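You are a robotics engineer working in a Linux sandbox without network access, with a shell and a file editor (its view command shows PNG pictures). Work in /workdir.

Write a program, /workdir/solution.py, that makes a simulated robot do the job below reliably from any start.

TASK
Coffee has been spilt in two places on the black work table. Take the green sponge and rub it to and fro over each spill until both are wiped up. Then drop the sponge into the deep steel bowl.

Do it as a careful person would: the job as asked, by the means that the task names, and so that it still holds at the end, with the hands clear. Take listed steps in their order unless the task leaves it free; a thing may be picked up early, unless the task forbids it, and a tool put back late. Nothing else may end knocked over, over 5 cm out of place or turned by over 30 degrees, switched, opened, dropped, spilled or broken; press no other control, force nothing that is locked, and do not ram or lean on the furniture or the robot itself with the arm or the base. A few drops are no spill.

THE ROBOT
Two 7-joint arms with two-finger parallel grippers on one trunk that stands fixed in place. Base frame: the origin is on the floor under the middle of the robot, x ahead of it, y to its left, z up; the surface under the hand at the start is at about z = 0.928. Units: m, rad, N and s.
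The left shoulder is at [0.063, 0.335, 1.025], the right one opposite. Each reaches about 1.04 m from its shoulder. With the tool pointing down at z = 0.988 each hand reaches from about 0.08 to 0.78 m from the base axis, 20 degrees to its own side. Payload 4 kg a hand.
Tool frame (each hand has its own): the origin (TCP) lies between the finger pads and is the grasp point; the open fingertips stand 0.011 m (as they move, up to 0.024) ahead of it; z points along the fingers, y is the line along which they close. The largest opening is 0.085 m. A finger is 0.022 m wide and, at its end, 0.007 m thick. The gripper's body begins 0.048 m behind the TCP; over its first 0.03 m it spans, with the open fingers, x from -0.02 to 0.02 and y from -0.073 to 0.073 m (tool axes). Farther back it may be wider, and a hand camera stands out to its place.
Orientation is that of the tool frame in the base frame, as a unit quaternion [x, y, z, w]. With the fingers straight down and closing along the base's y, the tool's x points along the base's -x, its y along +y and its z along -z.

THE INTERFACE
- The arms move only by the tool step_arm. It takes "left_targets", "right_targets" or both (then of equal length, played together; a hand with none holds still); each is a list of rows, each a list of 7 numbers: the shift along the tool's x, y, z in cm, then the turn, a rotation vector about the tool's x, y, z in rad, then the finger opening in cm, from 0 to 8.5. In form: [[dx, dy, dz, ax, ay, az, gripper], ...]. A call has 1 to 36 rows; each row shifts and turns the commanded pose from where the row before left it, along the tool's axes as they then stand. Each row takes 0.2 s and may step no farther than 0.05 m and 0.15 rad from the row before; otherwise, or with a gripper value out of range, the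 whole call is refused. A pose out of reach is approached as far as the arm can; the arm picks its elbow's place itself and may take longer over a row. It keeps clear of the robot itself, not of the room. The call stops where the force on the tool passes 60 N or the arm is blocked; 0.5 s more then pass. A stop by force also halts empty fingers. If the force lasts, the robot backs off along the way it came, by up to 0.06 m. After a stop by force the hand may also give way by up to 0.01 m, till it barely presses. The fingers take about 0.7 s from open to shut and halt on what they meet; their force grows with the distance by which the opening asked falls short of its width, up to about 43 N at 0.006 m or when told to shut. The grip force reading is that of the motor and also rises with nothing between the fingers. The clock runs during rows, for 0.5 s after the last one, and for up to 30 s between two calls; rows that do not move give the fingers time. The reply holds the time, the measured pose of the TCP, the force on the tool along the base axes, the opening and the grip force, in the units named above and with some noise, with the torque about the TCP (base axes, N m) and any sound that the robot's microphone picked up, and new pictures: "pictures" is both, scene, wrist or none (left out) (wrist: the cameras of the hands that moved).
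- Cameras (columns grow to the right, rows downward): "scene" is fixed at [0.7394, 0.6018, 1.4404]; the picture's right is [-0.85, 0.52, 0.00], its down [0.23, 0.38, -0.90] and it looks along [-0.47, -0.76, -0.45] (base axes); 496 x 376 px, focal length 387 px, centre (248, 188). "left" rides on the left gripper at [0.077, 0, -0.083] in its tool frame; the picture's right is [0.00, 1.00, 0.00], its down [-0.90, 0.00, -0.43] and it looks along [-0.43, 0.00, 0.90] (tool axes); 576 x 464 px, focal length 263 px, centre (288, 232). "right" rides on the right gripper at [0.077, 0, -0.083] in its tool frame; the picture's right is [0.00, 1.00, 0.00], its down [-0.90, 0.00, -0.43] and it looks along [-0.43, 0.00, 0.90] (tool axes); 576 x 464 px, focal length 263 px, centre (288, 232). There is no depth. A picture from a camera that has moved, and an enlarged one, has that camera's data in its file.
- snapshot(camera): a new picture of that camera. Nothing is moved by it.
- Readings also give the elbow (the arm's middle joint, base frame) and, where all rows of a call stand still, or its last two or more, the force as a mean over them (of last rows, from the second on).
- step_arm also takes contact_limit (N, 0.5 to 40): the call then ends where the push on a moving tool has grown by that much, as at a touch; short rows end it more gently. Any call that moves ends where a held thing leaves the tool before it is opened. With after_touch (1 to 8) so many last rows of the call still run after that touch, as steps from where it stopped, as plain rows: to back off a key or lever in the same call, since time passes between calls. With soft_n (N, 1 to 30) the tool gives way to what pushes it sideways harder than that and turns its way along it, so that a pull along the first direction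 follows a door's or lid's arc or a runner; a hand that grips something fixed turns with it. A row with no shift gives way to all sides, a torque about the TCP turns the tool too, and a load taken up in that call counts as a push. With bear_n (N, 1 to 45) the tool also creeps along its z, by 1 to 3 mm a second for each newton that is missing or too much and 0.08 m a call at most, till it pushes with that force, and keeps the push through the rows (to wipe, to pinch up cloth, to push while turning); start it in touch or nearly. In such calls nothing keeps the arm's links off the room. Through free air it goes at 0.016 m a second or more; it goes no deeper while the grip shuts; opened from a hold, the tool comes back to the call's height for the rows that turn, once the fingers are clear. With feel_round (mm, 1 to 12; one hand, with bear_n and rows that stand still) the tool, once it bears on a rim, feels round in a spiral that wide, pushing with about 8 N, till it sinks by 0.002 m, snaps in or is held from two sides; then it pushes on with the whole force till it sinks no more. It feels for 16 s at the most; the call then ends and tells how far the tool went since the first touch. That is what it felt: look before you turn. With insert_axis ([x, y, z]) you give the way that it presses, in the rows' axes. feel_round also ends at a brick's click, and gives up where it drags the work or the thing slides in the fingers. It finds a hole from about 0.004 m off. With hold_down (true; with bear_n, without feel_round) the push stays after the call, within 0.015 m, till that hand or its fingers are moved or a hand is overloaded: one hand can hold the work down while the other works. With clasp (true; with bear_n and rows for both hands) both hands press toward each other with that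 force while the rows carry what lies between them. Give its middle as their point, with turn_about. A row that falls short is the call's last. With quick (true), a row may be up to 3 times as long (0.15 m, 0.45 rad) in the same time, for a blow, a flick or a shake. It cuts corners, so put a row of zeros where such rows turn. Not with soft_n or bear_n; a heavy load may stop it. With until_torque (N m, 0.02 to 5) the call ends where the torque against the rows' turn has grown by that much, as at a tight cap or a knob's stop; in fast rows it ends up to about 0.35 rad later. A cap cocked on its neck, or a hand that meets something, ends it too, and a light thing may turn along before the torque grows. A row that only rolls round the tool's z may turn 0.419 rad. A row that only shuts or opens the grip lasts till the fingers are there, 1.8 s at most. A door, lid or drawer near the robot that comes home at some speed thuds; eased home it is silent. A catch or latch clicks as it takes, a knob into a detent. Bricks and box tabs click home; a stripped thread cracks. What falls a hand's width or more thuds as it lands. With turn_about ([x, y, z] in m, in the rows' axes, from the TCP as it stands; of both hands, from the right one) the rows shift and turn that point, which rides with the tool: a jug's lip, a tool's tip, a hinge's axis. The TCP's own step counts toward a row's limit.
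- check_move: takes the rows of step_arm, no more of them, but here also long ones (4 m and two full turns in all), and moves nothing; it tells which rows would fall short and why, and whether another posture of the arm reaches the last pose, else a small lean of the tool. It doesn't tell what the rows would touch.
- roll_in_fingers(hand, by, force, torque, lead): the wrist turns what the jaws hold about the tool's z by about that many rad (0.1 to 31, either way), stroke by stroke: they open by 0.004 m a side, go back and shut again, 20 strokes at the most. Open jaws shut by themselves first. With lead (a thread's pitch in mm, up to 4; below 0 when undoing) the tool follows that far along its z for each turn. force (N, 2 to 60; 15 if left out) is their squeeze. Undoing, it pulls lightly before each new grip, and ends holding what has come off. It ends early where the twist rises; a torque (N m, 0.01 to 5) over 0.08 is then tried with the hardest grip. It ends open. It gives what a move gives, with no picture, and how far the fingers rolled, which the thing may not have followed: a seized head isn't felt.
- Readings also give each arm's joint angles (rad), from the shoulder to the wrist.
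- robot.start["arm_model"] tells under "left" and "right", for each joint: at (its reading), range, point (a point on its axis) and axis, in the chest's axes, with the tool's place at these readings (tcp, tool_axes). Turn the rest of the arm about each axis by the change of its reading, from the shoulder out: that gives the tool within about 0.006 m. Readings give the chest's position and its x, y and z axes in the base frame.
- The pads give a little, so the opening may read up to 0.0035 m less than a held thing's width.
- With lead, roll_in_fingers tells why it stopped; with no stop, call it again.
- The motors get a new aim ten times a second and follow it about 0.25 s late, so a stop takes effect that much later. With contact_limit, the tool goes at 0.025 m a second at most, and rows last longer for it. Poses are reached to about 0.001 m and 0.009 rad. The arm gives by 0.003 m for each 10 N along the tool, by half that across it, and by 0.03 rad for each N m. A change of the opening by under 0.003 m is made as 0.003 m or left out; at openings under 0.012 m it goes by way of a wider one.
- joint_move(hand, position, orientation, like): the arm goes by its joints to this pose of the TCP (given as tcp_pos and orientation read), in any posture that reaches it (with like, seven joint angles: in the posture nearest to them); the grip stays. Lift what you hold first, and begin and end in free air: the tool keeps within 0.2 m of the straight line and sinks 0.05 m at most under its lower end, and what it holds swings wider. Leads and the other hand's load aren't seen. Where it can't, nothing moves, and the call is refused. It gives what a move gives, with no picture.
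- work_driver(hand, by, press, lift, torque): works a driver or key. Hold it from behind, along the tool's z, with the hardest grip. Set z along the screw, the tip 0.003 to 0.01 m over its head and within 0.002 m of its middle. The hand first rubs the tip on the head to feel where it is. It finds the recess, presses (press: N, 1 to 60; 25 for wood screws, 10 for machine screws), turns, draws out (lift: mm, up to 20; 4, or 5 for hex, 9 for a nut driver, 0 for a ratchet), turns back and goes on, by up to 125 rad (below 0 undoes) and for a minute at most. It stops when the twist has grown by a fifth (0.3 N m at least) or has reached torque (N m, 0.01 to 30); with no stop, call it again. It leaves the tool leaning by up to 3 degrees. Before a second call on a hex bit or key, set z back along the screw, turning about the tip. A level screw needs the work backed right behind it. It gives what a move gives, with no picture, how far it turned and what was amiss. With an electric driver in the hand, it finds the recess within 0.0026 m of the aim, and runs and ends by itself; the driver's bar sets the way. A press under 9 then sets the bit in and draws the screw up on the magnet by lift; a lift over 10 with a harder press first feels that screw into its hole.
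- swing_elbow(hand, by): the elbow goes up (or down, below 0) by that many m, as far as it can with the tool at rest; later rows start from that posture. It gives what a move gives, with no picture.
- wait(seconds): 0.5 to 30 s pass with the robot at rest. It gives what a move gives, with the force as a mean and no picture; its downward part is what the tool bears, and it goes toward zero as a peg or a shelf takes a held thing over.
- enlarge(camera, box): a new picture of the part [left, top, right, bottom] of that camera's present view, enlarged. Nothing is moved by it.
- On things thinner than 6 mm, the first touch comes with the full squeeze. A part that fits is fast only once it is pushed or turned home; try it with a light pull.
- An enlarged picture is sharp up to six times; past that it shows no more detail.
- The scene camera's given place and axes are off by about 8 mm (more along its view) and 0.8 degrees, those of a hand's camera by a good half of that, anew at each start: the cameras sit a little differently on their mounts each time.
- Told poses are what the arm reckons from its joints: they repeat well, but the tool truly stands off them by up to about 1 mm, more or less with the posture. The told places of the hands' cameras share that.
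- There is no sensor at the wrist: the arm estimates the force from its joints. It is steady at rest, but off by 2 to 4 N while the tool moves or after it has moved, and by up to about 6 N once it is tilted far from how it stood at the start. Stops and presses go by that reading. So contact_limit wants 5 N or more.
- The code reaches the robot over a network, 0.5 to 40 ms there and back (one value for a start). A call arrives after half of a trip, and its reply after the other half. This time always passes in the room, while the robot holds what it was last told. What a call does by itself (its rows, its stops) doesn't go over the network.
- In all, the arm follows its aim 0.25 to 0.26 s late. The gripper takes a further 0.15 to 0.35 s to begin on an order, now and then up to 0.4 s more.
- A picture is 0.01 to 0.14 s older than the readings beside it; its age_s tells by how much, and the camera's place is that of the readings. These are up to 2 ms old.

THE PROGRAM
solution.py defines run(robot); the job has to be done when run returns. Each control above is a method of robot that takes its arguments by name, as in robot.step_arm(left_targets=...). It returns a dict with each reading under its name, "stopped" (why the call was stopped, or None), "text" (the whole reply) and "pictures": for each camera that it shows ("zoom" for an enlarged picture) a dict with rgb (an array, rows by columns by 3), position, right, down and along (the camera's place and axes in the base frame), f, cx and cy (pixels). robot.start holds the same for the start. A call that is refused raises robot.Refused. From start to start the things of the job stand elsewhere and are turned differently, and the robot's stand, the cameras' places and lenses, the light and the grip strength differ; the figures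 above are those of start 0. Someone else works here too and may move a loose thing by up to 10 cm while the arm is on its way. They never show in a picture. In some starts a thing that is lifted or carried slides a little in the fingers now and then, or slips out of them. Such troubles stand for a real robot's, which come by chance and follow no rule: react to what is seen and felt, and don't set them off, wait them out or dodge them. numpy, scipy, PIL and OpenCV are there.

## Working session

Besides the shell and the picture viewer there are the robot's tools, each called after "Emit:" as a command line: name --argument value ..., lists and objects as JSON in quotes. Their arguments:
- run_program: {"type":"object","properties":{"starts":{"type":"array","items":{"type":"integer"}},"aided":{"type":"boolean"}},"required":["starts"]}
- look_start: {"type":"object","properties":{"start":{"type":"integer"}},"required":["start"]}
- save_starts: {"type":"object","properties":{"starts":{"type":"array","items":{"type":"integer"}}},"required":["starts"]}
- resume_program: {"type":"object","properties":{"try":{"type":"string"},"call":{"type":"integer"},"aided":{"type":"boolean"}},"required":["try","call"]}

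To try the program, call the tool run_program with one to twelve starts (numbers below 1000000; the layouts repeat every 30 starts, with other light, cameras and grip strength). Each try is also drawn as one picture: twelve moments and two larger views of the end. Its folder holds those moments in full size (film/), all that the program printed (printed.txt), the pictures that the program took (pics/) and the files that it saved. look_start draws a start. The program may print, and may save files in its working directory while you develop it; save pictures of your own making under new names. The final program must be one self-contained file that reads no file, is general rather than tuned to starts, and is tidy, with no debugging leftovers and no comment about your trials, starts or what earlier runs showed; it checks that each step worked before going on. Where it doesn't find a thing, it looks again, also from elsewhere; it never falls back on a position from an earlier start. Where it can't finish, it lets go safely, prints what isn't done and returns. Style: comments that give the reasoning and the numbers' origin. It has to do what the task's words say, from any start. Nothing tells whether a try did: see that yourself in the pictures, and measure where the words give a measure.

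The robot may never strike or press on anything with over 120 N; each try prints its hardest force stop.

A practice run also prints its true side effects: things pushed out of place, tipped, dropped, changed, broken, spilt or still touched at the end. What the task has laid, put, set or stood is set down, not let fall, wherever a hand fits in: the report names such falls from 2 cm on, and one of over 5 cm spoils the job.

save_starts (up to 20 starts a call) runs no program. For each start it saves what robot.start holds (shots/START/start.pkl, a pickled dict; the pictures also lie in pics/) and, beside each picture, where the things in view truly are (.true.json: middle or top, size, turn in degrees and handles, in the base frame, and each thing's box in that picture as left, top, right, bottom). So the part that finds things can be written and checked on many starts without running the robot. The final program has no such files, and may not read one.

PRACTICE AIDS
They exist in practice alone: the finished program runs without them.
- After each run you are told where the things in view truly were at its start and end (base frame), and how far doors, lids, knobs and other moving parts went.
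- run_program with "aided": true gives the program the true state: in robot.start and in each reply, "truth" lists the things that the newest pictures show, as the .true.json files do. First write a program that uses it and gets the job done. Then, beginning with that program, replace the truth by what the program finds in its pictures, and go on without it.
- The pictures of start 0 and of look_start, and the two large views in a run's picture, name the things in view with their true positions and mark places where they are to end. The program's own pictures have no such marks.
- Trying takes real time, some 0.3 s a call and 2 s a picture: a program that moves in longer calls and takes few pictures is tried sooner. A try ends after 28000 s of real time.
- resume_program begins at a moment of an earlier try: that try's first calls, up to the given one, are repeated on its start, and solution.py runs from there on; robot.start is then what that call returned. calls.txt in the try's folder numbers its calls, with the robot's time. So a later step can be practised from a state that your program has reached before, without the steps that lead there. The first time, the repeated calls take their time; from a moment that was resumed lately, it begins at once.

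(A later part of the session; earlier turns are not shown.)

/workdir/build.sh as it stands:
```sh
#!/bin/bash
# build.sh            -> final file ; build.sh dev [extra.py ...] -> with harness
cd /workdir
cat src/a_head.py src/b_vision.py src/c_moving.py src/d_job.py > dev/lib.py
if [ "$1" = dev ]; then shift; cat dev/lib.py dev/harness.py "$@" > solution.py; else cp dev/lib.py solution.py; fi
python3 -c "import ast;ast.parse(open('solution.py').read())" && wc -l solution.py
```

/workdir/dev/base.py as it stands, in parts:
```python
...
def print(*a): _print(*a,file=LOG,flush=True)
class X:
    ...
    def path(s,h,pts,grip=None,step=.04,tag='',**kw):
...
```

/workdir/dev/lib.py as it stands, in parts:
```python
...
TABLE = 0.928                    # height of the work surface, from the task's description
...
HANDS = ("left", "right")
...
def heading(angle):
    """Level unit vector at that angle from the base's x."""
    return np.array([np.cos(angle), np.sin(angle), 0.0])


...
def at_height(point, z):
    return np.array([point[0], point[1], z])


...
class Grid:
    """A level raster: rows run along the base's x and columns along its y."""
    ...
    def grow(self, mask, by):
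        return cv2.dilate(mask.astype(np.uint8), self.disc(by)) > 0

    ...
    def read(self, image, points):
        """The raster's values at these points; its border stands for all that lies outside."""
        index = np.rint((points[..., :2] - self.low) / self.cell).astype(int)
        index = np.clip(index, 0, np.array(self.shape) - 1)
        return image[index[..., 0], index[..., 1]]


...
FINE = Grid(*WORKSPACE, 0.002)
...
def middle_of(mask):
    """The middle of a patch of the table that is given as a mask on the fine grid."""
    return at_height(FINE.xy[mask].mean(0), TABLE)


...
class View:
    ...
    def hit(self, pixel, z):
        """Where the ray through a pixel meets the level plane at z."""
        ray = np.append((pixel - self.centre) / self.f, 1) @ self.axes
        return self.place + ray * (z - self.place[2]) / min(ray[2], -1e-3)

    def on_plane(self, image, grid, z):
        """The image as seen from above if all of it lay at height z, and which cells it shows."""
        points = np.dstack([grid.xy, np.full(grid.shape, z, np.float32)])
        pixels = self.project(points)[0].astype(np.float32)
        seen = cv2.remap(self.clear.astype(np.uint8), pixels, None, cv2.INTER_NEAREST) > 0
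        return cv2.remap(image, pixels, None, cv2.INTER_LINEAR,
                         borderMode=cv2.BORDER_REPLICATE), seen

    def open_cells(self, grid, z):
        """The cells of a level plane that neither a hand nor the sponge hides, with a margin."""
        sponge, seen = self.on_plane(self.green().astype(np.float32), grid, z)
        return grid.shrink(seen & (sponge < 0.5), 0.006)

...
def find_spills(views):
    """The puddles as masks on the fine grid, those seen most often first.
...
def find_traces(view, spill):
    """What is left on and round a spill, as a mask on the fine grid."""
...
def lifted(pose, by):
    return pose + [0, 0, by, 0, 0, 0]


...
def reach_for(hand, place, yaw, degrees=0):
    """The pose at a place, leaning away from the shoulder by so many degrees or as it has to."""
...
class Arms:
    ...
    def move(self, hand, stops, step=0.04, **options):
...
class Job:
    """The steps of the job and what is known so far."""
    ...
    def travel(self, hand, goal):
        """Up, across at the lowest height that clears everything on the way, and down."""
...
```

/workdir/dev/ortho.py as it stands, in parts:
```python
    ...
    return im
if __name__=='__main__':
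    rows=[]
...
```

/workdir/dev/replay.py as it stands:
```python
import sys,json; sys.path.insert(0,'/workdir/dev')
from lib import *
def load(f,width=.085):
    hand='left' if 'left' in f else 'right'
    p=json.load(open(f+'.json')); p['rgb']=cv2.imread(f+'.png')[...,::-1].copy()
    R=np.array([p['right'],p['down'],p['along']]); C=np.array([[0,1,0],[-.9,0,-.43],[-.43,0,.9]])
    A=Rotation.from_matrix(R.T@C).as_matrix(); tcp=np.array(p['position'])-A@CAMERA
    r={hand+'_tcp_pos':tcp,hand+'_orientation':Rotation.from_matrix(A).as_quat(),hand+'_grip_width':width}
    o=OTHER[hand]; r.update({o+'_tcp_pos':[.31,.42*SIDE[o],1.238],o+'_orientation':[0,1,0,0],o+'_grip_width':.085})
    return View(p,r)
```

```bash
cd /workdir; ./build.sh; grep " F " runs/030_start21/log.txt | awk '$4>6' | cut -c1-140; python3 - <<'E'
import cv2,numpy as np
T=[cv2.resize(cv2.imread(f'runs/030_start21/glint_{k}.png'),(520,390)) for k in range(6)]
for t,n in zip(T,['spill 1 as left','crosswise','slow','harder','harder still','looser (far streak)']): cv2.putText(t,n,(4,20),0,.7,(0,255,255),2)
cv2.imwrite('dev/o.png',np.vstack([np.hstack(T[:3]),np.hstack(T[3:])]))
E
```

```text
908 solution.py
start 191.7 l 16 [ 0.5002 -0.0075  0.9765  1.7449 -0.0046  0.0039] F [-1.6, 0.3, 0.6] w 0.0508 2.9 q [0.241, 1.189, -0.152, 1.332, -2.29]  
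start 200.8 l 36 [ 0.4991  0.0673  0.956   1.7449 -0.0031  0.0026] F [0.4, -1.6, 0.7] w 0.0508 4.0 q [0.271, 1.41, -0.155, 1.197, -2.154]  
start 205.3 l 20 [ 0.4993  0.1428  0.9556  1.7449 -0.0031  0.0026] F [-0.6, -0.2, 0.8] w 0.0508 3.9 q [0.271, 1.538, -0.14, 1.143, -2.021]  
start 208.4 l 13 [ 0.4195  0.3995  1.1289  1.7449  0.0074 -0.0036] F [0.6, 1.1, -0.6] w 0.0508 3.7 q [0.452, 1.477, -0.045, 1.555, -1.494]  
start 211.6 l 13 [ 0.4547  0.1174  0.9754  1.7506 -0.0003  0.0028] F [-1.6, 0.9, 0.0] w 0.0508 3.4 q [0.199, 1.6, -0.086, 1.157, -2.161]  
start 220.7 l 36 [ 0.5246  0.1185  0.9565  1.7421 -0.0002  0.0028] F [0.3, 0.8, 0.4] w 0.0508 3.8 q [0.206, 1.412, -0.115, 1.192, -2.072]  
start 228.4 l 36 [ 0.4839  0.1185  0.9566  1.7421 -0.0002  0.0028] F [-1.9, 1.9, -0.5] w 0.0508 3.9 q [0.208, 1.548, -0.105, 1.138, -2.108] 
start 232.9 l 20 [ 0.5426  0.1187  0.9564  1.7421 -0.0002  0.0028] F [-2.4, 0.1, 1.0] w 0.0508 3.6 q [0.213, 1.346, -0.127, 1.225, -2.054]  
start 236.3 l 14 [ 0.4192  0.4011  1.126   1.7493  0.0003 -0.0028] F [-1.4, 1.2, -0.7] w 0.0508 3.5 q [0.386, 1.48, -0.045, 1.55, -1.496]  
start 239.4 l 13 [0.4533 0.1163 0.9708 1.7493 0.     0.    ] F [-0.9, 1.8, -0.3] w 0.0508 3.2 q [0.129, 1.613, -0.056, 1.136, -2.192]  
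start 246.3 l 25 [ 0.5425  0.1173  0.949   1.7449 -0.0031  0.0026] F [-4.3, 1.0, 7.6] w 0.0508 4.1 q [0.166, 1.354, -0.103, 1.203, -2.079]  
start 249.7 l 14 [ 0.4216  0.4005  1.127   1.7449  0.0031 -0.0026] F [-0.8, 0.6, -0.8] w 0.0508 3.7 q [0.342, 1.471, -0.038, 1.55, -1.503]  
start 253.2 l 14 [0.4537 0.1181 0.9625 1.7478 0.001  0.0044] F [0.7, 1.4, -1.0] w 0.0508 3.5 q [0.099, 1.627, -0.045, 1.117, -2.196]  
start 260.0 l 25 [ 0.5389  0.1169  0.9483  1.7449 -0.0025  0.0126] F [-11.6, 1.6, 13.1] w 0.0532 9.0 q [0.086, 1.358, -0.059, 1.204, -2.114]
start 263.5 l 14 [ 0.4202  0.4001  1.1193  1.7493  0.0038 -0.011 ] F [-1.4, 1.1, -1.5] w 0.0508 3.4 q [0.279, 1.504, -0.03, 1.517, -1.517]  
start 268.4 l 15 [ 0.4537  0.0182  0.9739  1.7449  0.0018 -0.0041] F [-2.0, 1.3, 0.1] w 0.054 2.9 q [-0.024, 1.407, 0.016, 1.218, -2.426]  
start 275.3 l 25 [ 0.5448  0.0176  0.9536  1.7521 -0.0049  0.0067] F [-1.4, 1.9, -0.9] w 0.054 2.2 q [0.009, 1.122, -0.014, 1.314, -2.311]  
start 279.2 l 17 [ 0.4191  0.3995  1.1297  1.7493 -0.001  -0.0044] F [-0.7, 1.8, -1.6] w 0.054 2.5 q [0.197, 1.466, -0.024, 1.559, -1.527]  
```

View /workdir/dev/o.png

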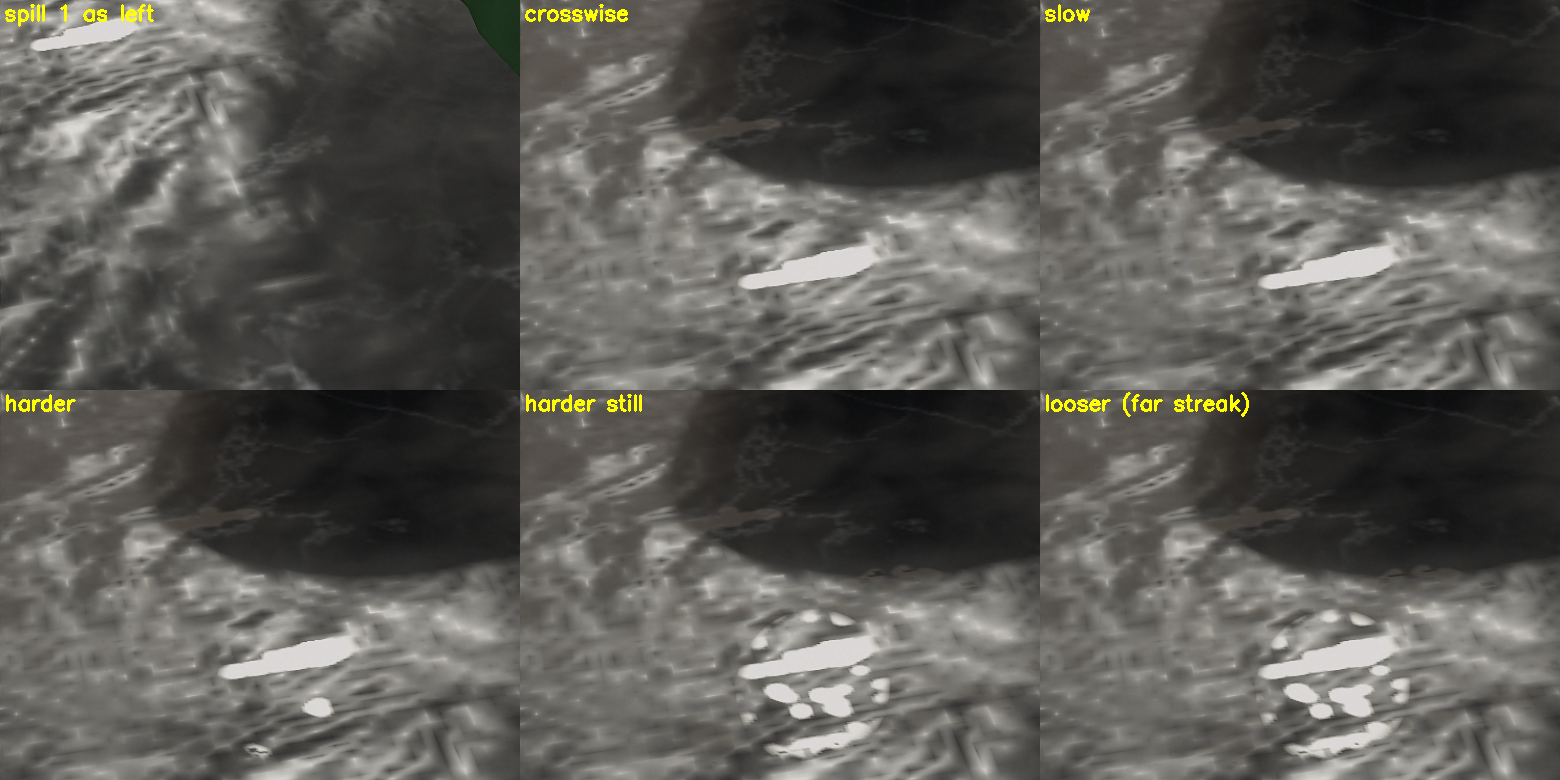

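```bash
cd /workdir
cat > dev/x_glint3.py <<'E'

def run(robot):
    robot.start['pictures'] = {h: robot.snapshot(camera=h)['pictures'][h] for h in HANDS + ('scene',)}
    job = Job(robot); A = job.arms; h = 'left'; A.opening[h] = 0.049; JOB[:] = [job]
    A.readings = robot.wait(seconds=0.5)
    c = np.array([0.504, 0.068, TABLE]); Y = 1.7478; al, ac = heading(Y), heading(Y - np.pi / 2); N = [0]
    def zoom():
        p = robot.start['pictures']['scene']
        l = (c - np.array(p['position'])) @ np.array([p['right'], p['down'], p['along']]).T
        u, v = p['cx'] + p['f'] * l[0] / l[2], p['cy'] + p['f'] * l[1] / l[2]
        z = robot.enlarge(camera='scene', box=[int(u - 48), int(v - 36), int(u + 48), int(v + 36)])['pictures']['zoom']['rgb']
        cv2.imwrite(f'glint_{N[0]}.png', z[..., ::-1]); N[0] += 1
    def go(pts, z=.9555, step=.02):
        way = [reach_for(h, at_height(c + x * ac + y * al, z), Y) for x, y in pts]
        job.travel(h, lifted(way[0], .02)); A.move(h, way[:1], contact_limit=25); A.move(h, way[1:], step=step)
        job.travel(h, reach_for(h, np.array([0.40, 0.30, TABLE + 0.1]), Y)); zoom()
    def lane(y, n=2, **k): go([(-.08, y)] + [(.048, y), (-.05, y)] * n + [(-.08, y)], **k)
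    PLAN(go, lane, A)
E
cat > dev/x_p1.py <<'E'
def PLAN(go, lane, A):
    go([(-.08, -.003), (.08, -.003)])
    lane(-.003); lane(-.046); lane(.04)
    go([(-.08, 0)] + [(x, y) for y in (-.003, -.046, .04) for x in (-.05, .048, -.05, .048, -.05)] + [(-.08, 0)])
    go([(-.08, 0)] + [(x, y) for y in (-.003, -.046, .04) for x in (-.05, .048, -.05, .048, -.05)] + [(-.08, 0)])
E
cat > dev/gl.py <<'E'
import cv2,numpy as np,sys,glob
T=[]
for d in sys.argv[1:]:
    for f in sorted(glob.glob(f'/workdir/runs/{d}_*/glint_*.png')):
        t=cv2.resize(cv2.imread(f),(440,330),interpolation=cv2.INTER_AREA); cv2.putText(t,d+' '+f[-5],(4,20),0,.7,(0,255,255),2); T.append(t)
while len(T)%3: T.append(0*T[0])
cv2.imwrite('/workdir/dev/o.png',np.vstack([np.hstack(T[i:i+3]) for i in range(0,len(T),3)]))
E
./build.sh dev dev/x_glint3.py dev/x_p1.py
```

```text
1002 solution.py
```

Emit:
resume_program --try "028_start21" --call 74

```text
start 21: the program ran to its end; ended at 219 s after 38 calls; force stops 0; side effects: table sponge is still touched; picture: runs/031_start21/film.png
truly, at the start (base frame, m): green sponge middle [0.62, 0.25, 0.943]; deep steel bowl middle [0.419, -0.161, 0.978], turned 61.0 degrees; brass pestle middle [0.625, -0.065, 0.998], turned -90.0 degrees; brass mortar middle [0.69, -0.16, 0.964], turned -90.0 degrees; sour cherry middle [0.643, -0.299, 0.942], turned -90.0 degrees
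truly, at the end (base frame, m): green sponge middle [0.4, 0.305, 1.01]; deep steel bowl middle [0.419, -0.161, 0.978], turned 61.0 degrees; cream jug middle [0.677, 0.121, 0.978], turned 114.0 degrees; front noodle roll middle [0.754, 0.35, 1.016], turned to 0.0 degrees (shut 0.0, open 360.0); brass pestle middle [0.625, -0.065, 0.998], turned -90.0 degrees
truly, parts that move: cherry stoner plunger slides from 0 (shut) to 22 (open) mm: -0 at the start, -0 to -0 on the way, -0 at the end; front noodle roll turns from 0 (shut) to 360 (open) degrees: 0 at the start, 0 to 0 on the way, 0 at the end; back noodle roll turns from 0 (shut) to 360 (open) degrees: 0 at the start, 0 to 0 on the way, 0 at the end; churn dasher turns from 0 (shut) to 360 (open) degrees: 0 at the start, 0 to 0 on the way, 0 at the end
```

```bash
cd /workdir; ./build.sh; python3 dev/gl.py 031
```

```text
908 solution.py
```

View /workdir/dev/o.png

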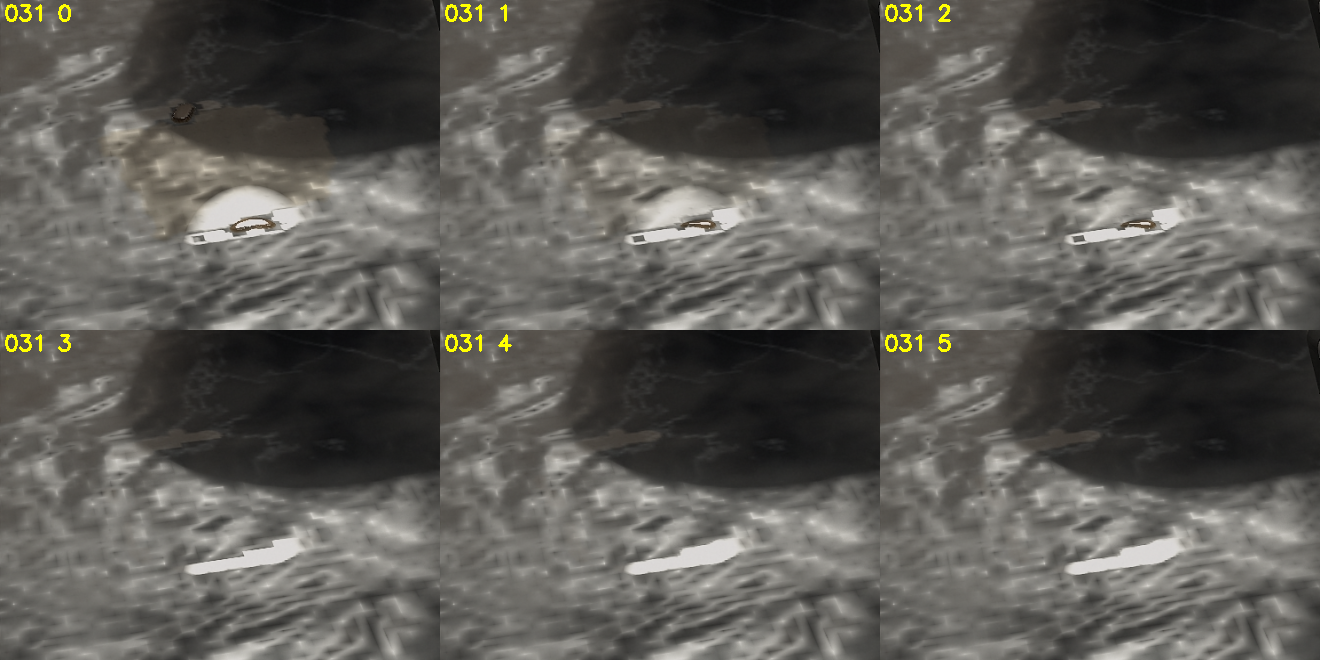

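```bash
cd /workdir
cat > dev/x_p2.py <<'E'
def PLAN(go, lane, A):
    lane(-.046); lane(.04)
    go([(-.08, 0)] + [(x, y) for y in 2 * (-.003, -.046, .04) for x in (-.05, .048, -.05, .048, -.05)] + [(-.08, 0)])
E
cat > dev/x_p3.py <<'E'
def PLAN(go, lane, A):
    go([(-.08, -.003), (.048, -.003)], step=.003)
    lane(-.046)
    go([(-.08, 0)] + [(x, y) for y in 2 * (.04, -.003, -.046) for x in (-.05, .048, -.05, .048, -.05)] + [(-.08, 0)])
E
./build.sh dev dev/x_glint3.py dev/x_p2.py
```

```text
1000 solution.py
```

Emit:
resume_program --try "028_start21" --call 74

```text
start 21: the program ran to its end; ended at 189 s after 22 calls; force stops 0; side effects: table sponge is still touched; picture: runs/032_start21/film.png
truly, at the start (base frame, m): green sponge middle [0.62, 0.25, 0.943]; deep steel bowl middle [0.419, -0.161, 0.978], turned 61.0 degrees; brass pestle middle [0.625, -0.065, 0.998], turned -90.0 degrees; brass mortar middle [0.69, -0.16, 0.964], turned -90.0 degrees; sour cherry middle [0.643, -0.299, 0.942], turned -90.0 degrees
truly, at the end (base frame, m): green sponge middle [0.399, 0.304, 1.012]; deep steel bowl middle [0.419, -0.161, 0.978], turned 61.0 degrees; cream jug middle [0.672, 0.121, 0.978], turned 110.0 degrees; front noodle roll middle [0.754, 0.35, 1.016], turned to 0.0 degrees (shut 0.0, open 360.0); brass pestle middle [0.625, -0.065, 0.998], turned -90.0 degrees
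truly, parts that move: front noodle roll turns from 0 (shut) to 360 (open) degrees: 0 at the start, 0 to 0 on the way, 0 at the end
```

```bash
cd /workdir; ./build.sh dev dev/x_glint3.py dev/x_p3.py
```

```text
1001 solution.py
```

Emit:
resume_program --try "028_start21" --call 74

```text
start 21: the program ran to its end; ended at 194 s after 23 calls; force stops 0; side effects: table sponge is still touched; picture: runs/033_start21/film.png
truly, at the start (base frame, m): green sponge middle [0.62, 0.25, 0.943]; deep steel bowl middle [0.419, -0.161, 0.978], turned 61.0 degrees; brass pestle middle [0.625, -0.065, 0.998], turned -90.0 degrees; brass mortar middle [0.69, -0.16, 0.964], turned -90.0 degrees; sour cherry middle [0.643, -0.299, 0.942], turned -90.0 degrees
truly, at the end (base frame, m): green sponge middle [0.4, 0.304, 1.013]; deep steel bowl middle [0.419, -0.161, 0.978], turned 61.0 degrees; cream jug middle [0.672, 0.121, 0.978], turned 110.0 degrees; front noodle roll middle [0.754, 0.35, 1.016], turned to 0.0 degrees (shut 0.0, open 360.0); brass pestle middle [0.625, -0.065, 0.998], turned -90.0 degrees
truly, parts that move: front noodle roll turns from 0 (shut) to 360 (open) degrees: 0 at the start, 0 to 0 on the way, 0 at the end
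```

```bash
cd /workdir; ./build.sh; python3 dev/gl.py 032 033
```

```text
908 solution.py
```

View /workdir/dev/o.png

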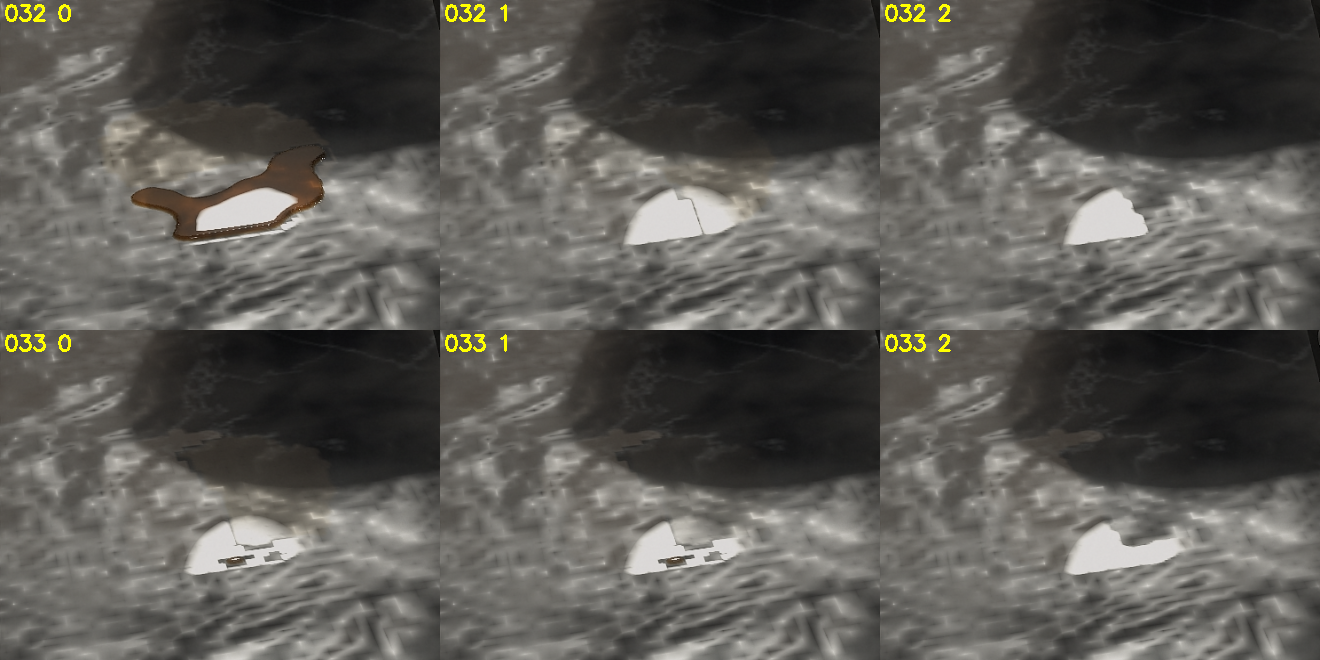

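```bash
cd /workdir; ./build.sh; cmp solution.py dev/final_candidate.py && echo same; md5sum solution.py; diff runs/027_start20/solution.py solution.py
```

```text
908 solution.py
same
e0563bcaff57b3c0a607bb9b8c2ee0fd  solution.py
342c342
<     green = view.on_plane(view.green().astype(np.float32), FINE, bowl[2])[0] > 0.5
---
>     green = view.on_plane(without_mirror_images(view).astype(np.float32), FINE, bowl[2])[0] > 0.5
```

Emit:
run_program --starts '[9054,9081,9116,9148,9153,9187,9222,9257,9289,9300]'

```text
start 9054: the program ran to its end; ended at 203 s after 104 calls; force stops 0; side effects: none; picture: runs/034_start9054/film.png
truly, at the start (base frame, m): green sponge middle [0.67, 0.25, 0.943]; deep steel bowl middle [0.447, -0.152, 0.978], turned 4.0 degrees; brass pestle middle [0.675, -0.065, 0.998], turned -90.0 degrees
truly, at the end (base frame, m): green sponge middle [0.445, -0.151, 0.963]; deep steel bowl middle [0.447, -0.152, 0.978], turned 4.0 degrees
truly, parts that move: cherry stoner plunger slides from 0 (shut) to 22 (open) mm: -0 at the start, -0 to -0 on the way, -0 at the end; front noodle roll turns from 0 (shut) to 360 (open) degrees: 0 at the start, 0 to 0 on the way, 0 at the end; back noodle roll turns from 0 (shut) to 360 (open) degrees: 0 at the start, 0 to 0 on the way, 0 at the end; noodle roller crank turns from 0 (shut) to 360 (open) degrees: 0 at the start, 0 to 0 on the way, 0 at the end; butter churn crank turns from 0 (shut) to 360 (open) degrees: 0 at the start, 0 to 0 on the way, 0 at the end; churn dasher turns from 0 (shut) to 360 (open) degrees: 0 at the start, 0 to 0 on the way, 0 at the end
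Both spills are wiped up and the sponge is in the bowl.

start 9081: the program ran to its end; ended at 202 s after 106 calls; force stops 0; side effects: none; picture: runs/034_start9081/film.png
truly, at the start (base frame, m): green sponge middle [0.62, 0.25, 0.943]; deep steel bowl middle [0.419, -0.161, 0.978], turned 61.0 degrees; brass pestle middle [0.625, -0.065, 0.998], turned -90.0 degrees; brass mortar middle [0.69, -0.16, 0.964], turned -90.0 degrees; cream jug middle [0.672, 0.121, 0.978], turned 110.0 degrees
truly, at the end (base frame, m): green sponge middle [0.42, -0.157, 0.962]; deep steel bowl middle [0.419, -0.161, 0.978], turned 61.0 degrees
truly, parts that move: cherry stoner plunger slides from 0 (shut) to 22 (open) mm: -0 at the start, -0 to -0 on the way, -0 at the end; front noodle roll turns from 0 (shut) to 360 (open) degrees: 0 at the start, 0 to 0 on the way, 0 at the end; back noodle roll turns from 0 (shut) to 360 (open) degrees: 0 at the start, 0 to 0 on the way, 0 at the end; noodle roller crank turns from 0 (shut) to 360 (open) degrees: 0 at the start, 0 to 0 on the way, 0 at the end; butter churn crank turns from 0 (shut) to 360 (open) degrees: 0 at the start, 0 to 0 on the way, 0 at the end; churn dasher turns from 0 (shut) to 360 (open) degrees: 0 at the start, 0 to 0 on the way, 0 at the end
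Both spills are wiped up and the sponge is in the bowl.

start 9116: the program ran to its end; ended at 237 s after 116 calls; force stops 0; side effects: none; picture: runs/034_start9116/film.png
truly, at the start (base frame, m): green sponge middle [0.62, 0.25, 0.943]; deep steel bowl middle [0.404, -0.118, 0.978], turned -156.0 degrees; brass pestle middle [0.625, -0.065, 0.998], turned -90.0 degrees; brass mortar middle [0.69, -0.16, 0.964], turned -90.0 degrees; cream jug middle [0.672, 0.121, 0.978], turned 110.0 degrees
truly, at the end (base frame, m): green sponge middle [0.405, -0.12, 0.963]; deep steel bowl middle [0.404, -0.118, 0.978], turned -156.0 degrees
truly, parts that move: cherry stoner plunger slides from 0 (shut) to 22 (open) mm: -0 at the start, -0 to -0 on the way, -0 at the end; front noodle roll turns from 0 (shut) to 360 (open) degrees: 0 at the start, 0 to 0 on the way, 0 at the end; back noodle roll turns from 0 (shut) to 360 (open) degrees: 0 at the start, 0 to 0 on the way, 0 at the end; butter churn crank turns from 0 (shut) to 360 (open) degrees: 0 at the start, 0 to 0 on the way, 0 at the end; noodle roller crank turns from 0 (shut) to 360 (open) degrees: 0 at the start, 0 to 0 on the way, 0 at the end; churn dasher turns from 0 (shut) to 360 (open) degrees: 0 at the start, 0 to 0 on the way, 0 at the end
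Both spills are wiped up and the sponge is in the bowl.

start 9148: the program ran to its end; ended at 200 s after 103 calls; force stops 0; side effects: none; picture: runs/034_start9148/film.png
truly, at the start (base frame, m): green sponge middle [0.67, 0.25, 0.943]; deep steel bowl middle [0.507, -0.344, 0.978], turned 15.0 degrees; brass pestle middle [0.675, -0.065, 0.998], turned -90.0 degrees
truly, at the end (base frame, m): green sponge middle [0.508, -0.351, 0.962]; deep steel bowl middle [0.508, -0.345, 0.978], turned 15.0 degrees
truly, parts that move: cherry stoner plunger slides from 0 (shut) to 22 (open) mm: -0 at the start, -0 to -0 on the way, -0 at the end; front noodle roll turns from 0 (shut) to 360 (open) degrees: 0 at the start, 0 to 0 on the way, 0 at the end; back noodle roll turns from 0 (shut) to 360 (open) degrees: 0 at the start, 0 to 0 on the way, 0 at the end; butter churn crank turns from 0 (shut) to 360 (open) degrees: 0 at the start, 0 to 0 on the way, 0 at the end; churn dasher turns from 0 (shut) to 360 (open) degrees: 0 at the start, 0 to 0 on the way, 0 at the end
Both spills are wiped up and the sponge is in the bowl.

start 9153: the program ran to its end; ended at 414 s after 156 calls; force stops 0; side effects: none; picture: runs/034_start9153/film.png
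truly, at the start (base frame, m): green sponge middle [0.57, 0.2, 0.943]; deep steel bowl middle [0.42, -0.301, 0.978], turned -5.0 degrees; brass pestle middle [0.575, -0.115, 0.998], turned -90.0 degrees; brass mortar middle [0.64, -0.21, 0.964], turned -90.0 degrees; cream jug middle [0.622, 0.071, 0.978], turned 110.0 degrees; dried lime middle [0.696, -0.087, 0.942], turned -90.0 degrees; front noodle roll middle [0.704, 0.3, 1.016], turned to 0.0 degrees (shut 0.0, open 360.0); sour cherry middle [0.593, -0.372, 0.942], turned -90.0 degrees; saucer middle [0.605, -0.36, 0.937], turned -90.0 degrees
truly, at the end (base frame, m): green sponge middle [0.422, -0.302, 0.964]; deep steel bowl middle [0.42, -0.301, 0.978], turned -5.0 degrees; sour cherry middle [0.593, -0.372, 0.942], turned -90.0 degrees; sour cherry middle [0.593, -0.349, 0.942], turned -90.0 degrees; saucer middle [0.605, -0.36, 0.937], turned -90.0 degrees; sour cherry middle [0.616, -0.372, 0.942], turned -90.0 degrees; sour cherry middle [0.616, -0.349, 0.942], turned -90.0 degrees
truly, parts that move: front noodle roll turns from 0 (shut) to 360 (open) degrees: 0 at the start, 0 to 0 on the way, 0 at the end; noodle roller crank turns from 0 (shut) to 360 (open) degrees: 0 at the start, 0 to 0 on the way, 0 at the end; cherry stoner plunger slides from 0 (shut) to 22 (open) mm: -0 at the start, -0 to -0 on the way, -0 at the end; back noodle roll turns from 0 (shut) to 360 (open) degrees: 0 at the start, 0 to 0 on the way, 0 at the end; butter churn crank turns from 0 (shut) to 360 (open) degrees: 0 at the start, 0 to 0 on the way, 0 at the end; churn dasher turns from 0 (shut) to 360 (open) degrees: 0 at the start, 0 to 0 on the way, 0 at the end
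Not done: of two spills, 2 found and 1 seen to be clean.

start 9187: the program ran to its end; ended at 194 s after 107 calls; force stops 0; side effects: none; picture: runs/034_start9187/film.png
truly, at the start (base frame, m): green sponge middle [0.67, 0.15, 0.943]; deep steel bowl middle [0.484, -0.303, 0.978], turned 5.0 degrees; brass pestle middle [0.675, -0.165, 0.998], turned -90.0 degrees
truly, at the end (base frame, m): green sponge middle [0.484, -0.304, 0.964]; deep steel bowl middle [0.484, -0.303, 0.978], turned 5.0 degrees
truly, parts that move: cherry stoner plunger slides from 0 (shut) to 22 (open) mm: -0 at the start, -0 to -0 on the way, -0 at the end; front noodle roll turns from 0 (shut) to 360 (open) degrees: 0 at the start, 0 to 0 on the way, 0 at the end; back noodle roll turns from 0 (shut) to 360 (open) degrees: 0 at the start, 0 to 0 on the way, 0 at the end; noodle roller crank turns from 0 (shut) to 360 (open) degrees: 0 at the start, 0 to 0 on the way, 0 at the end; butter churn crank turns from 0 (shut) to 360 (open) degrees: 0 at the start, 0 to 0 on the way, 0 at the end; churn dasher turns from 0 (shut) to 360 (open) degrees: 0 at the start, 0 to 0 on the way, 0 at the end
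Both spills are wiped up and the sponge is in the bowl.

start 9222: the program ran to its end; ended at 208 s after 108 calls; force stops 0; side effects: none; picture: runs/034_start9222/film.png
truly, at the start (base frame, m): green sponge middle [0.62, 0.25, 0.943]; deep steel bowl middle [0.411, -0.226, 0.978], turned -129.0 degrees; brass pestle middle [0.625, -0.065, 0.998], turned -90.0 degrees; cream jug middle [0.672, 0.121, 0.978], turned 110.0 degrees; brass mortar middle [0.69, -0.16, 0.964], turned -90.0 degrees
truly, at the end (base frame, m): green sponge middle [0.411, -0.227, 0.964]; deep steel bowl middle [0.411, -0.226, 0.978], turned -129.0 degrees
truly, parts that move: cherry stoner plunger slides from 0 (shut) to 22 (open) mm: -0 at the start, -0 to -0 on the way, -0 at the end; front noodle roll turns from 0 (shut) to 360 (open) degrees: 0 at the start, 0 to 0 on the way, 0 at the end; back noodle roll turns from 0 (shut) to 360 (open) degrees: 0 at the start, 0 to 0 on the way, 0 at the end; butter churn crank turns from 0 (shut) to 360 (open) degrees: 0 at the start, 0 to 0 on the way, 0 at the end; noodle roller crank turns from 0 (shut) to 360 (open) degrees: 0 at the start, 0 to 0 on the way, 0 at the end; churn dasher turns from 0 (shut) to 360 (open) degrees: 0 at the start, 0 to 0 on the way, 0 at the end
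Both spills are wiped up and the sponge is in the bowl.

start 9257: the program ran to its end; ended at 204 s after 103 calls; force stops 0; side effects: none; picture: runs/034_start9257/film.png
truly, at the start (base frame, m): green sponge middle [0.57, 0.2, 0.943]; deep steel bowl middle [0.451, -0.398, 0.978], turned 178.0 degrees; brass pestle middle [0.575, -0.115, 0.998], turned -90.0 degrees; brass mortar middle [0.64, -0.21, 0.964], turned -90.0 degrees; cream jug middle [0.622, 0.071, 0.978], turned 110.0 degrees; sour cherry middle [0.616, -0.349, 0.942], turned -90.0 degrees; saucer middle [0.605, -0.36, 0.937], turned -90.0 degrees; front noodle roll middle [0.704, 0.3, 1.016], turned to 0.0 degrees (shut 0.0, open 360.0)
truly, at the end (base frame, m): green sponge middle [0.454, -0.408, 0.961]; deep steel bowl middle [0.451, -0.399, 0.978], turned 178.0 degrees; saucer middle [0.605, -0.36, 0.937], turned -90.0 degrees; sour cherry middle [0.616, -0.372, 0.942], turned -90.0 degrees; sour cherry middle [0.616, -0.349, 0.942], turned -90.0 degrees; noodle roller crank middle [0.73, 0.438, 1.093], turned to 0.0 degrees (shut 0.0, open 360.0)
truly, parts that move: front noodle roll turns from 0 (shut) to 360 (open) degrees: 0 at the start, 0 to 0 on the way, 0 at the end; noodle roller crank turns from 0 (shut) to 360 (open) degrees: 0 at the start, 0 to 0 on the way, 0 at the end; cherry stoner plunger slides from 0 (shut) to 22 (open) mm: -0 at the start, -0 to -0 on the way, -0 at the end; back noodle roll turns from 0 (shut) to 360 (open) degrees: 0 at the start, 0 to 0 on the way, 0 at the end; butter churn crank turns from 0 (shut) to 360 (open) degrees: 0 at the start, 0 to 0 on the way, 0 at the end; churn dasher turns from 0 (shut) to 360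 (open) degrees: 0 at the start, 0 to 0 on the way, 0 at the end
Both spills are wiped up and the sponge is in the bowl.

start 9289: the program ran to its end; ended at 199 s after 103 calls; force stops 0; side effects: none; picture: runs/034_start9289/film.png
truly, at the start (base frame, m): green sponge middle [0.57, 0.2, 0.943]; deep steel bowl middle [0.398, -0.237, 0.978], turned 102.0 degrees; brass pestle middle [0.575, -0.115, 0.998], turned -90.0 degrees; cream jug middle [0.622, 0.071, 0.978], turned 110.0 degrees; brass mortar middle [0.64, -0.21, 0.964], turned -90.0 degrees; sour cherry middle [0.593, -0.349, 0.942], turned -90.0 degrees; front noodle roll middle [0.704, 0.3, 1.016], turned to 0.0 degrees (shut 0.0, open 360.0); dried lime middle [0.696, -0.087, 0.942], turned -90.0 degrees; sour cherry middle [0.593, -0.372, 0.942], turned -90.0 degrees; sour cherry middle [0.616, -0.349, 0.942], turned -90.0 degrees; saucer middle [0.605, -0.36, 0.937], turned -90.0 degrees
truly, at the end (base frame, m): green sponge middle [0.4, -0.239, 0.964]; deep steel bowl middle [0.398, -0.237, 0.978], turned 102.0 degrees; sour cherry middle [0.593, -0.372, 0.942], turned -90.0 degrees; sour cherry middle [0.593, -0.349, 0.942], turned -90.0 degrees; saucer middle [0.605, -0.36, 0.937], turned -90.0 degrees; sour cherry middle [0.616, -0.372, 0.942], turned -90.0 degrees; sour cherry middle [0.616, -0.349, 0.942], turned -90.0 degrees
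truly, parts that move: front noodle roll turns from 0 (shut) to 360 (open) degrees: 0 at the start, 0 to 0 on the way, 0 at the end; cherry stoner plunger slides from 0 (shut) to 22 (open) mm: -0 at the start, -0 to -0 on the way, -0 at the end; back noodle roll turns from 0 (shut) to 360 (open) degrees: 0 at the start, 0 to 0 on the way, 0 at the end; butter churn crank turns from 0 (shut) to 360 (open) degrees: 0 at the start, 0 to 0 on the way, 0 at the end; noodle roller crank turns from 0 (shut) to 360 (open) degrees: 0 at the start, 0 to 0 on the way, 0 at the end; churn dasher turns from 0 (shut) to 360 (open) degrees: 0 at the start, 0 to 0 on the way, 0 at the end
Both spills are wiped up and the sponge is in the bowl.

start 9300: the program ran to its end; ended at 202 s after 104 calls; force stops 0; side effects: none; picture: runs/034_start9300/film.png
truly, at the start (base frame, m): green sponge middle [0.62, 0.15, 0.943]; deep steel bowl middle [0.411, -0.284, 0.978], turned -51.0 degrees; brass pestle middle [0.625, -0.165, 0.998], turned -90.0 degrees; cream jug middle [0.672, 0.021, 0.978], turned 110.0 degrees; brass mortar middle [0.69, -0.26, 0.964], turned -90.0 degrees
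truly, at the end (base frame, m): green sponge middle [0.408, -0.285, 0.964]; deep steel bowl middle [0.411, -0.284, 0.978], turned -51.0 degrees; sour cherry middle [0.643, -0.422, 0.942], turned -90.0 degrees; sour cherry middle [0.643, -0.399, 0.942], turned -90.0 degrees
truly, parts that move: cherry stoner plunger slides from 0 (shut) to 22 (open) mm: -0 at the start, -0 to -0 on the way, -0 at the end; front noodle roll turns from 0 (shut) to 360 (open) degrees: 0 at the start, 0 to 0 on the way, 0 at the end; back noodle roll turns from 0 (shut) to 360 (open) degrees: 0 at the start, 0 to 0 on the way, 0 at the end; noodle roller crank turns from 0 (shut) to 360 (open) degrees: 0 at the start, 0 to 0 on the way, 0 at the end; butter churn crank turns from 0 (shut) to 360 (open) degrees: 0 at the start, 0 to 0 on the way, 0 at the end; churn dasher turns from 0 (shut) to 360 (open) degrees: 0 at the start, 0 to 0 on the way, 0 at the end
Both spills are wiped up and the sponge is in the bowl.
```

```bash
cd /workdir; for s in 9153 9116; do ls runs/034_start$s/pics | grep png | tr '\n' ' '; echo; grep snapshot runs/034_start$s/calls.txt | tr '\n' ';'; echo; done
```

```text
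000_left.png 000_right.png 000_scene.png 004_right.png 008_right.png 011_right.png 015_right.png 018_right.png 021_right.png 026_left.png 030_left.png 033_left.png 037_left.png 040_left.png 043_left.png 051_left.png 055_left.png 058_left.png 062_left.png 065_left.png 067_right.png 071_left.png 087_left.png 089_right.png 093_left.png 108_left.png 110_right.png 113_left.png 126_left.png 128_right.png 134_left.png 151_left.png 153_right.png 156_left.png 173_left.png 175_right.png 178_left.png 184_left.png 187_left.png 
4 4.9 s snapshot;7 6.8 s snapshot;10 8.8 s snapshot;13 13.2 s snapshot;16 15.1 s snapshot;19 17.0 s snapshot;23 25.2 s snapshot;26 26.9 s snapshot;29 28.9 s snapshot;32 32.9 s snapshot;35 34.6 s snapshot;38 37.3 s snapshot;44 53.5 s snapshot;47 58.3 s snapshot;50 61.9 s snapshot;53 64.2 s snapshot;56 66.0 s snapshot;58 67.0 s snapshot;61 70.8 s snapshot;71 120.0 s snapshot;73 121.0 s snapshot;76 125.4 s snapshot;86 174.1 s snapshot;88 175.2 s snapshot;91 179.4 s snapshot;101 228.8 s snapshot;103 229.8 s snapshot;108 242.2 s snapshot;121 314.6 s snapshot;123 315.7 s snapshot;126 320.0 s snapshot;139 391.9 s snapshot;141 392.9 s snapshot;144 398.2 s snapshot;150 405.9 s snapshot;153 407.9 s snapshot;
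000_left.png 000_right.png 000_scene.png 005_right.png 008_right.png 011_right.png 015_right.png 018_right.png 022_right.png 027_left.png 030_left.png 033_left.png 037_left.png 040_left.png 044_left.png 052_left.png 055_left.png 059_left.png 062_left.png 066_left.png 068_right.png 071_left.png 088_left.png 090_right.png 094_left.png 107_left.png 109_right.png 113_left.png 125_left.png 127_right.png 130_left.png 137_left.png 140_left.png 
4 5.2 s snapshot;7 7.0 s snapshot;10 9.0 s snapshot;13 13.5 s snapshot;16 15.5 s snapshot;19 17.5 s snapshot;23 25.9 s snapshot;26 27.8 s snapshot;29 29.8 s snapshot;32 33.8 s snapshot;35 35.8 s snapshot;38 37.9 s snapshot;44 53.7 s snapshot;47 58.6 s snapshot;50 62.4 s snapshot;53 64.6 s snapshot;56 66.5 s snapshot;58 67.6 s snapshot;61 71.0 s snapshot;71 120.5 s snapshot;73 121.6 s snapshot;76 126.2 s snapshot;85 167.6 s snapshot;87 168.7 s snapshot;90 172.9 s snapshot;99 214.3 s snapshot;101 215.4 s snapshot;104 221.6 s snapshot;110 229.3 s snapshot;113 231.5 s snapshot;
```

View /workdir/runs/034_start9153/film.png

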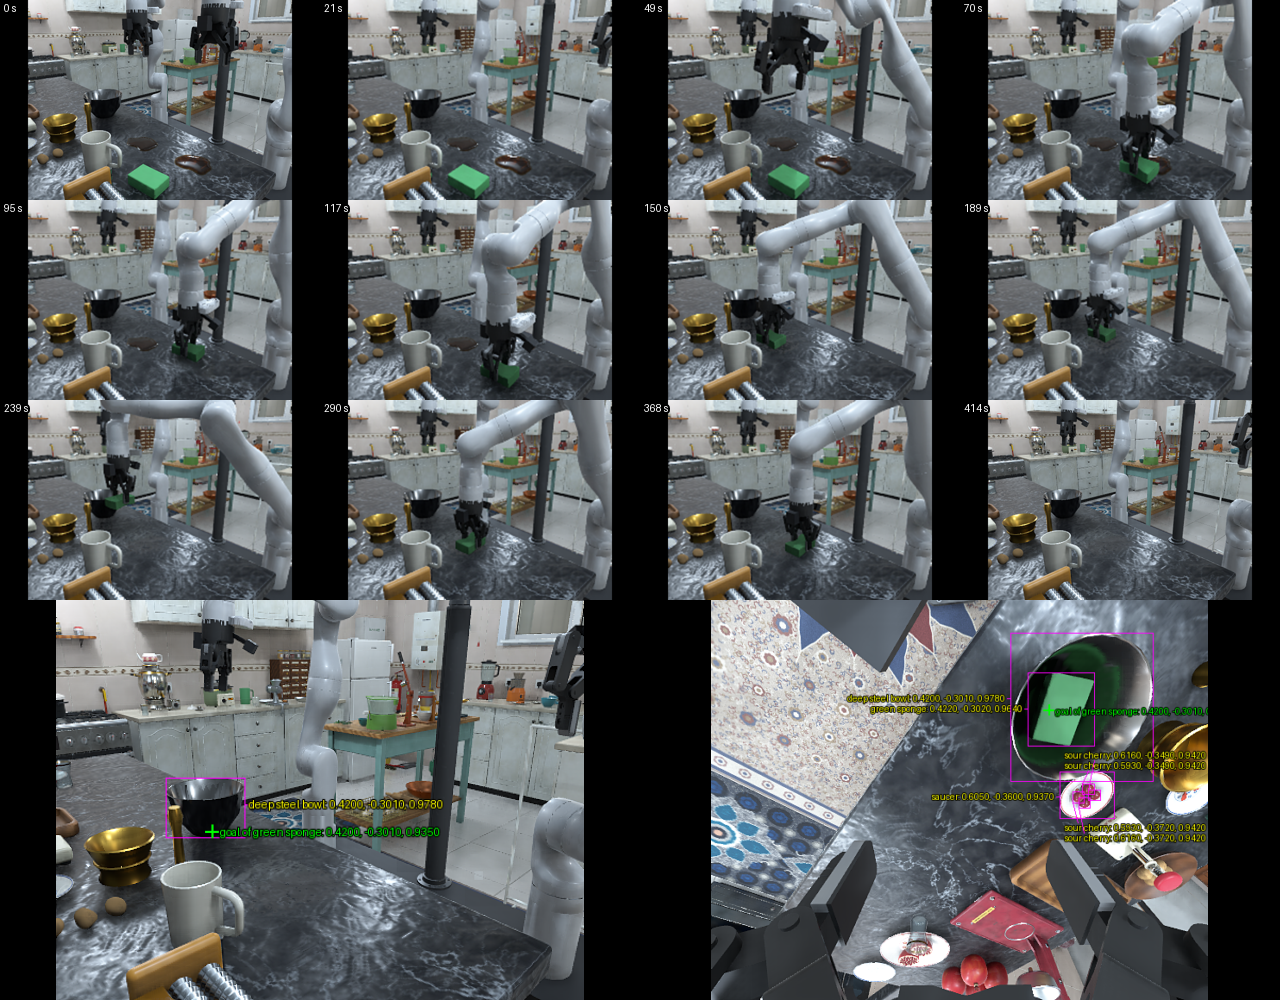

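```bash
cd /workdir; cat > dev/reinsp.py <<'E'
import sys,glob; sys.path.insert(0,'/workdir/dev')
from replay import *
def spills_of(d):
    F=sorted(f[:-4] for f in glob.glob(d+'/pics/*.png') if 'scene' not in f)[:14]
    return find_spills([load(f) for f in F])[:2]
def show(d,names,S):
    top=[];bot=[]
    for n in names:
        v=load(f'{d}/pics/{n}_left',.05); c=v.hit(np.array([288,107.]),TABLE)
        m=min(S,key=lambda s:np.linalg.norm(middle_of(s)-c)); c=middle_of(m); g=Grid(c[:2]-.11,c[:2]+.11,.0008)
        brown,seen=v.on_plane(v.brown(),FINE,TABLE)[0],v.open_cells(FINE,TABLE); near=FINE.grow(m,.03)&seen
        base=np.median(brown[near&~FINE.grow(m,.012)]); brown=brown-base
        print(d[5:],n,'drops %.1f cm2 tint %.4f seen %.2f base %.4f'%((near&(brown>.06)).sum()*.04,np.median(brown[m&seen]),seen[m].mean(),base),'left',find_traces(v,m).sum())
        im,s=v.on_plane(v.rgb,g,TABLE); b=cv2.GaussianBlur(v.on_plane(v.brown(),g,TABLE)[0],(0,0),1)-base
        im=(255*np.clip(im/255,0,1)**.6).astype('u1')[:266,:266,::-1].copy(); b=cv2.applyColorMap((np.clip((b+.03)/.08,0,1)*255).astype('u1'),cv2.COLORMAP_JET)[:266,:266].copy(); b[~s[:266,:266]]=0
        cv2.drawContours(b,cv2.findContours(FINE.read(m,g.xy).astype('u1'),0,1)[0],-1,(0,0,0),1); cv2.putText(im,d[-4:]+' '+n,(2,14),0,.5,(0,255,255),1)
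        top.append(im); bot.append(b)
    while len(top)<5: top.append(0*top[0]); bot.append(0*bot[0])
    return np.vstack([np.hstack(top),np.hstack(bot)])
if __name__=='__main__':
    a='runs/034_start9153'; b='runs/034_start9116'
    cv2.imwrite('dev/o.png',np.vstack([show(a,['087','108','126','151','173'],spills_of(a)),show(b,['088','107','125'],spills_of(b))]))
E
python3 dev/reinsp.py
```

```text
034_start9153 087 drops 0.0 cm2 tint -0.0022 seen 1.00 base 0.0035 left 0
034_start9153 108 drops 0.2 cm2 tint -0.0022 seen 1.00 base 0.0000 left 4
034_start9153 126 drops 1.2 cm2 tint -0.0020 seen 1.00 base 0.0002 left 31
034_start9153 151 drops 1.7 cm2 tint -0.0035 seen 1.00 base 0.0012 left 43
034_start9153 173 drops 2.1 cm2 tint -0.0036 seen 1.00 base 0.0006 left 53
034_start9116 088 drops 0.0 cm2 tint 0.0001 seen 1.00 base 0.0064 left 0
034_start9116 107 drops 0.0 cm2 tint 0.0043 seen 1.00 base 0.0024 left 2071
034_start9116 125 drops 0.0 cm2 tint -0.0017 seen 1.00 base 0.0028 left 0
```

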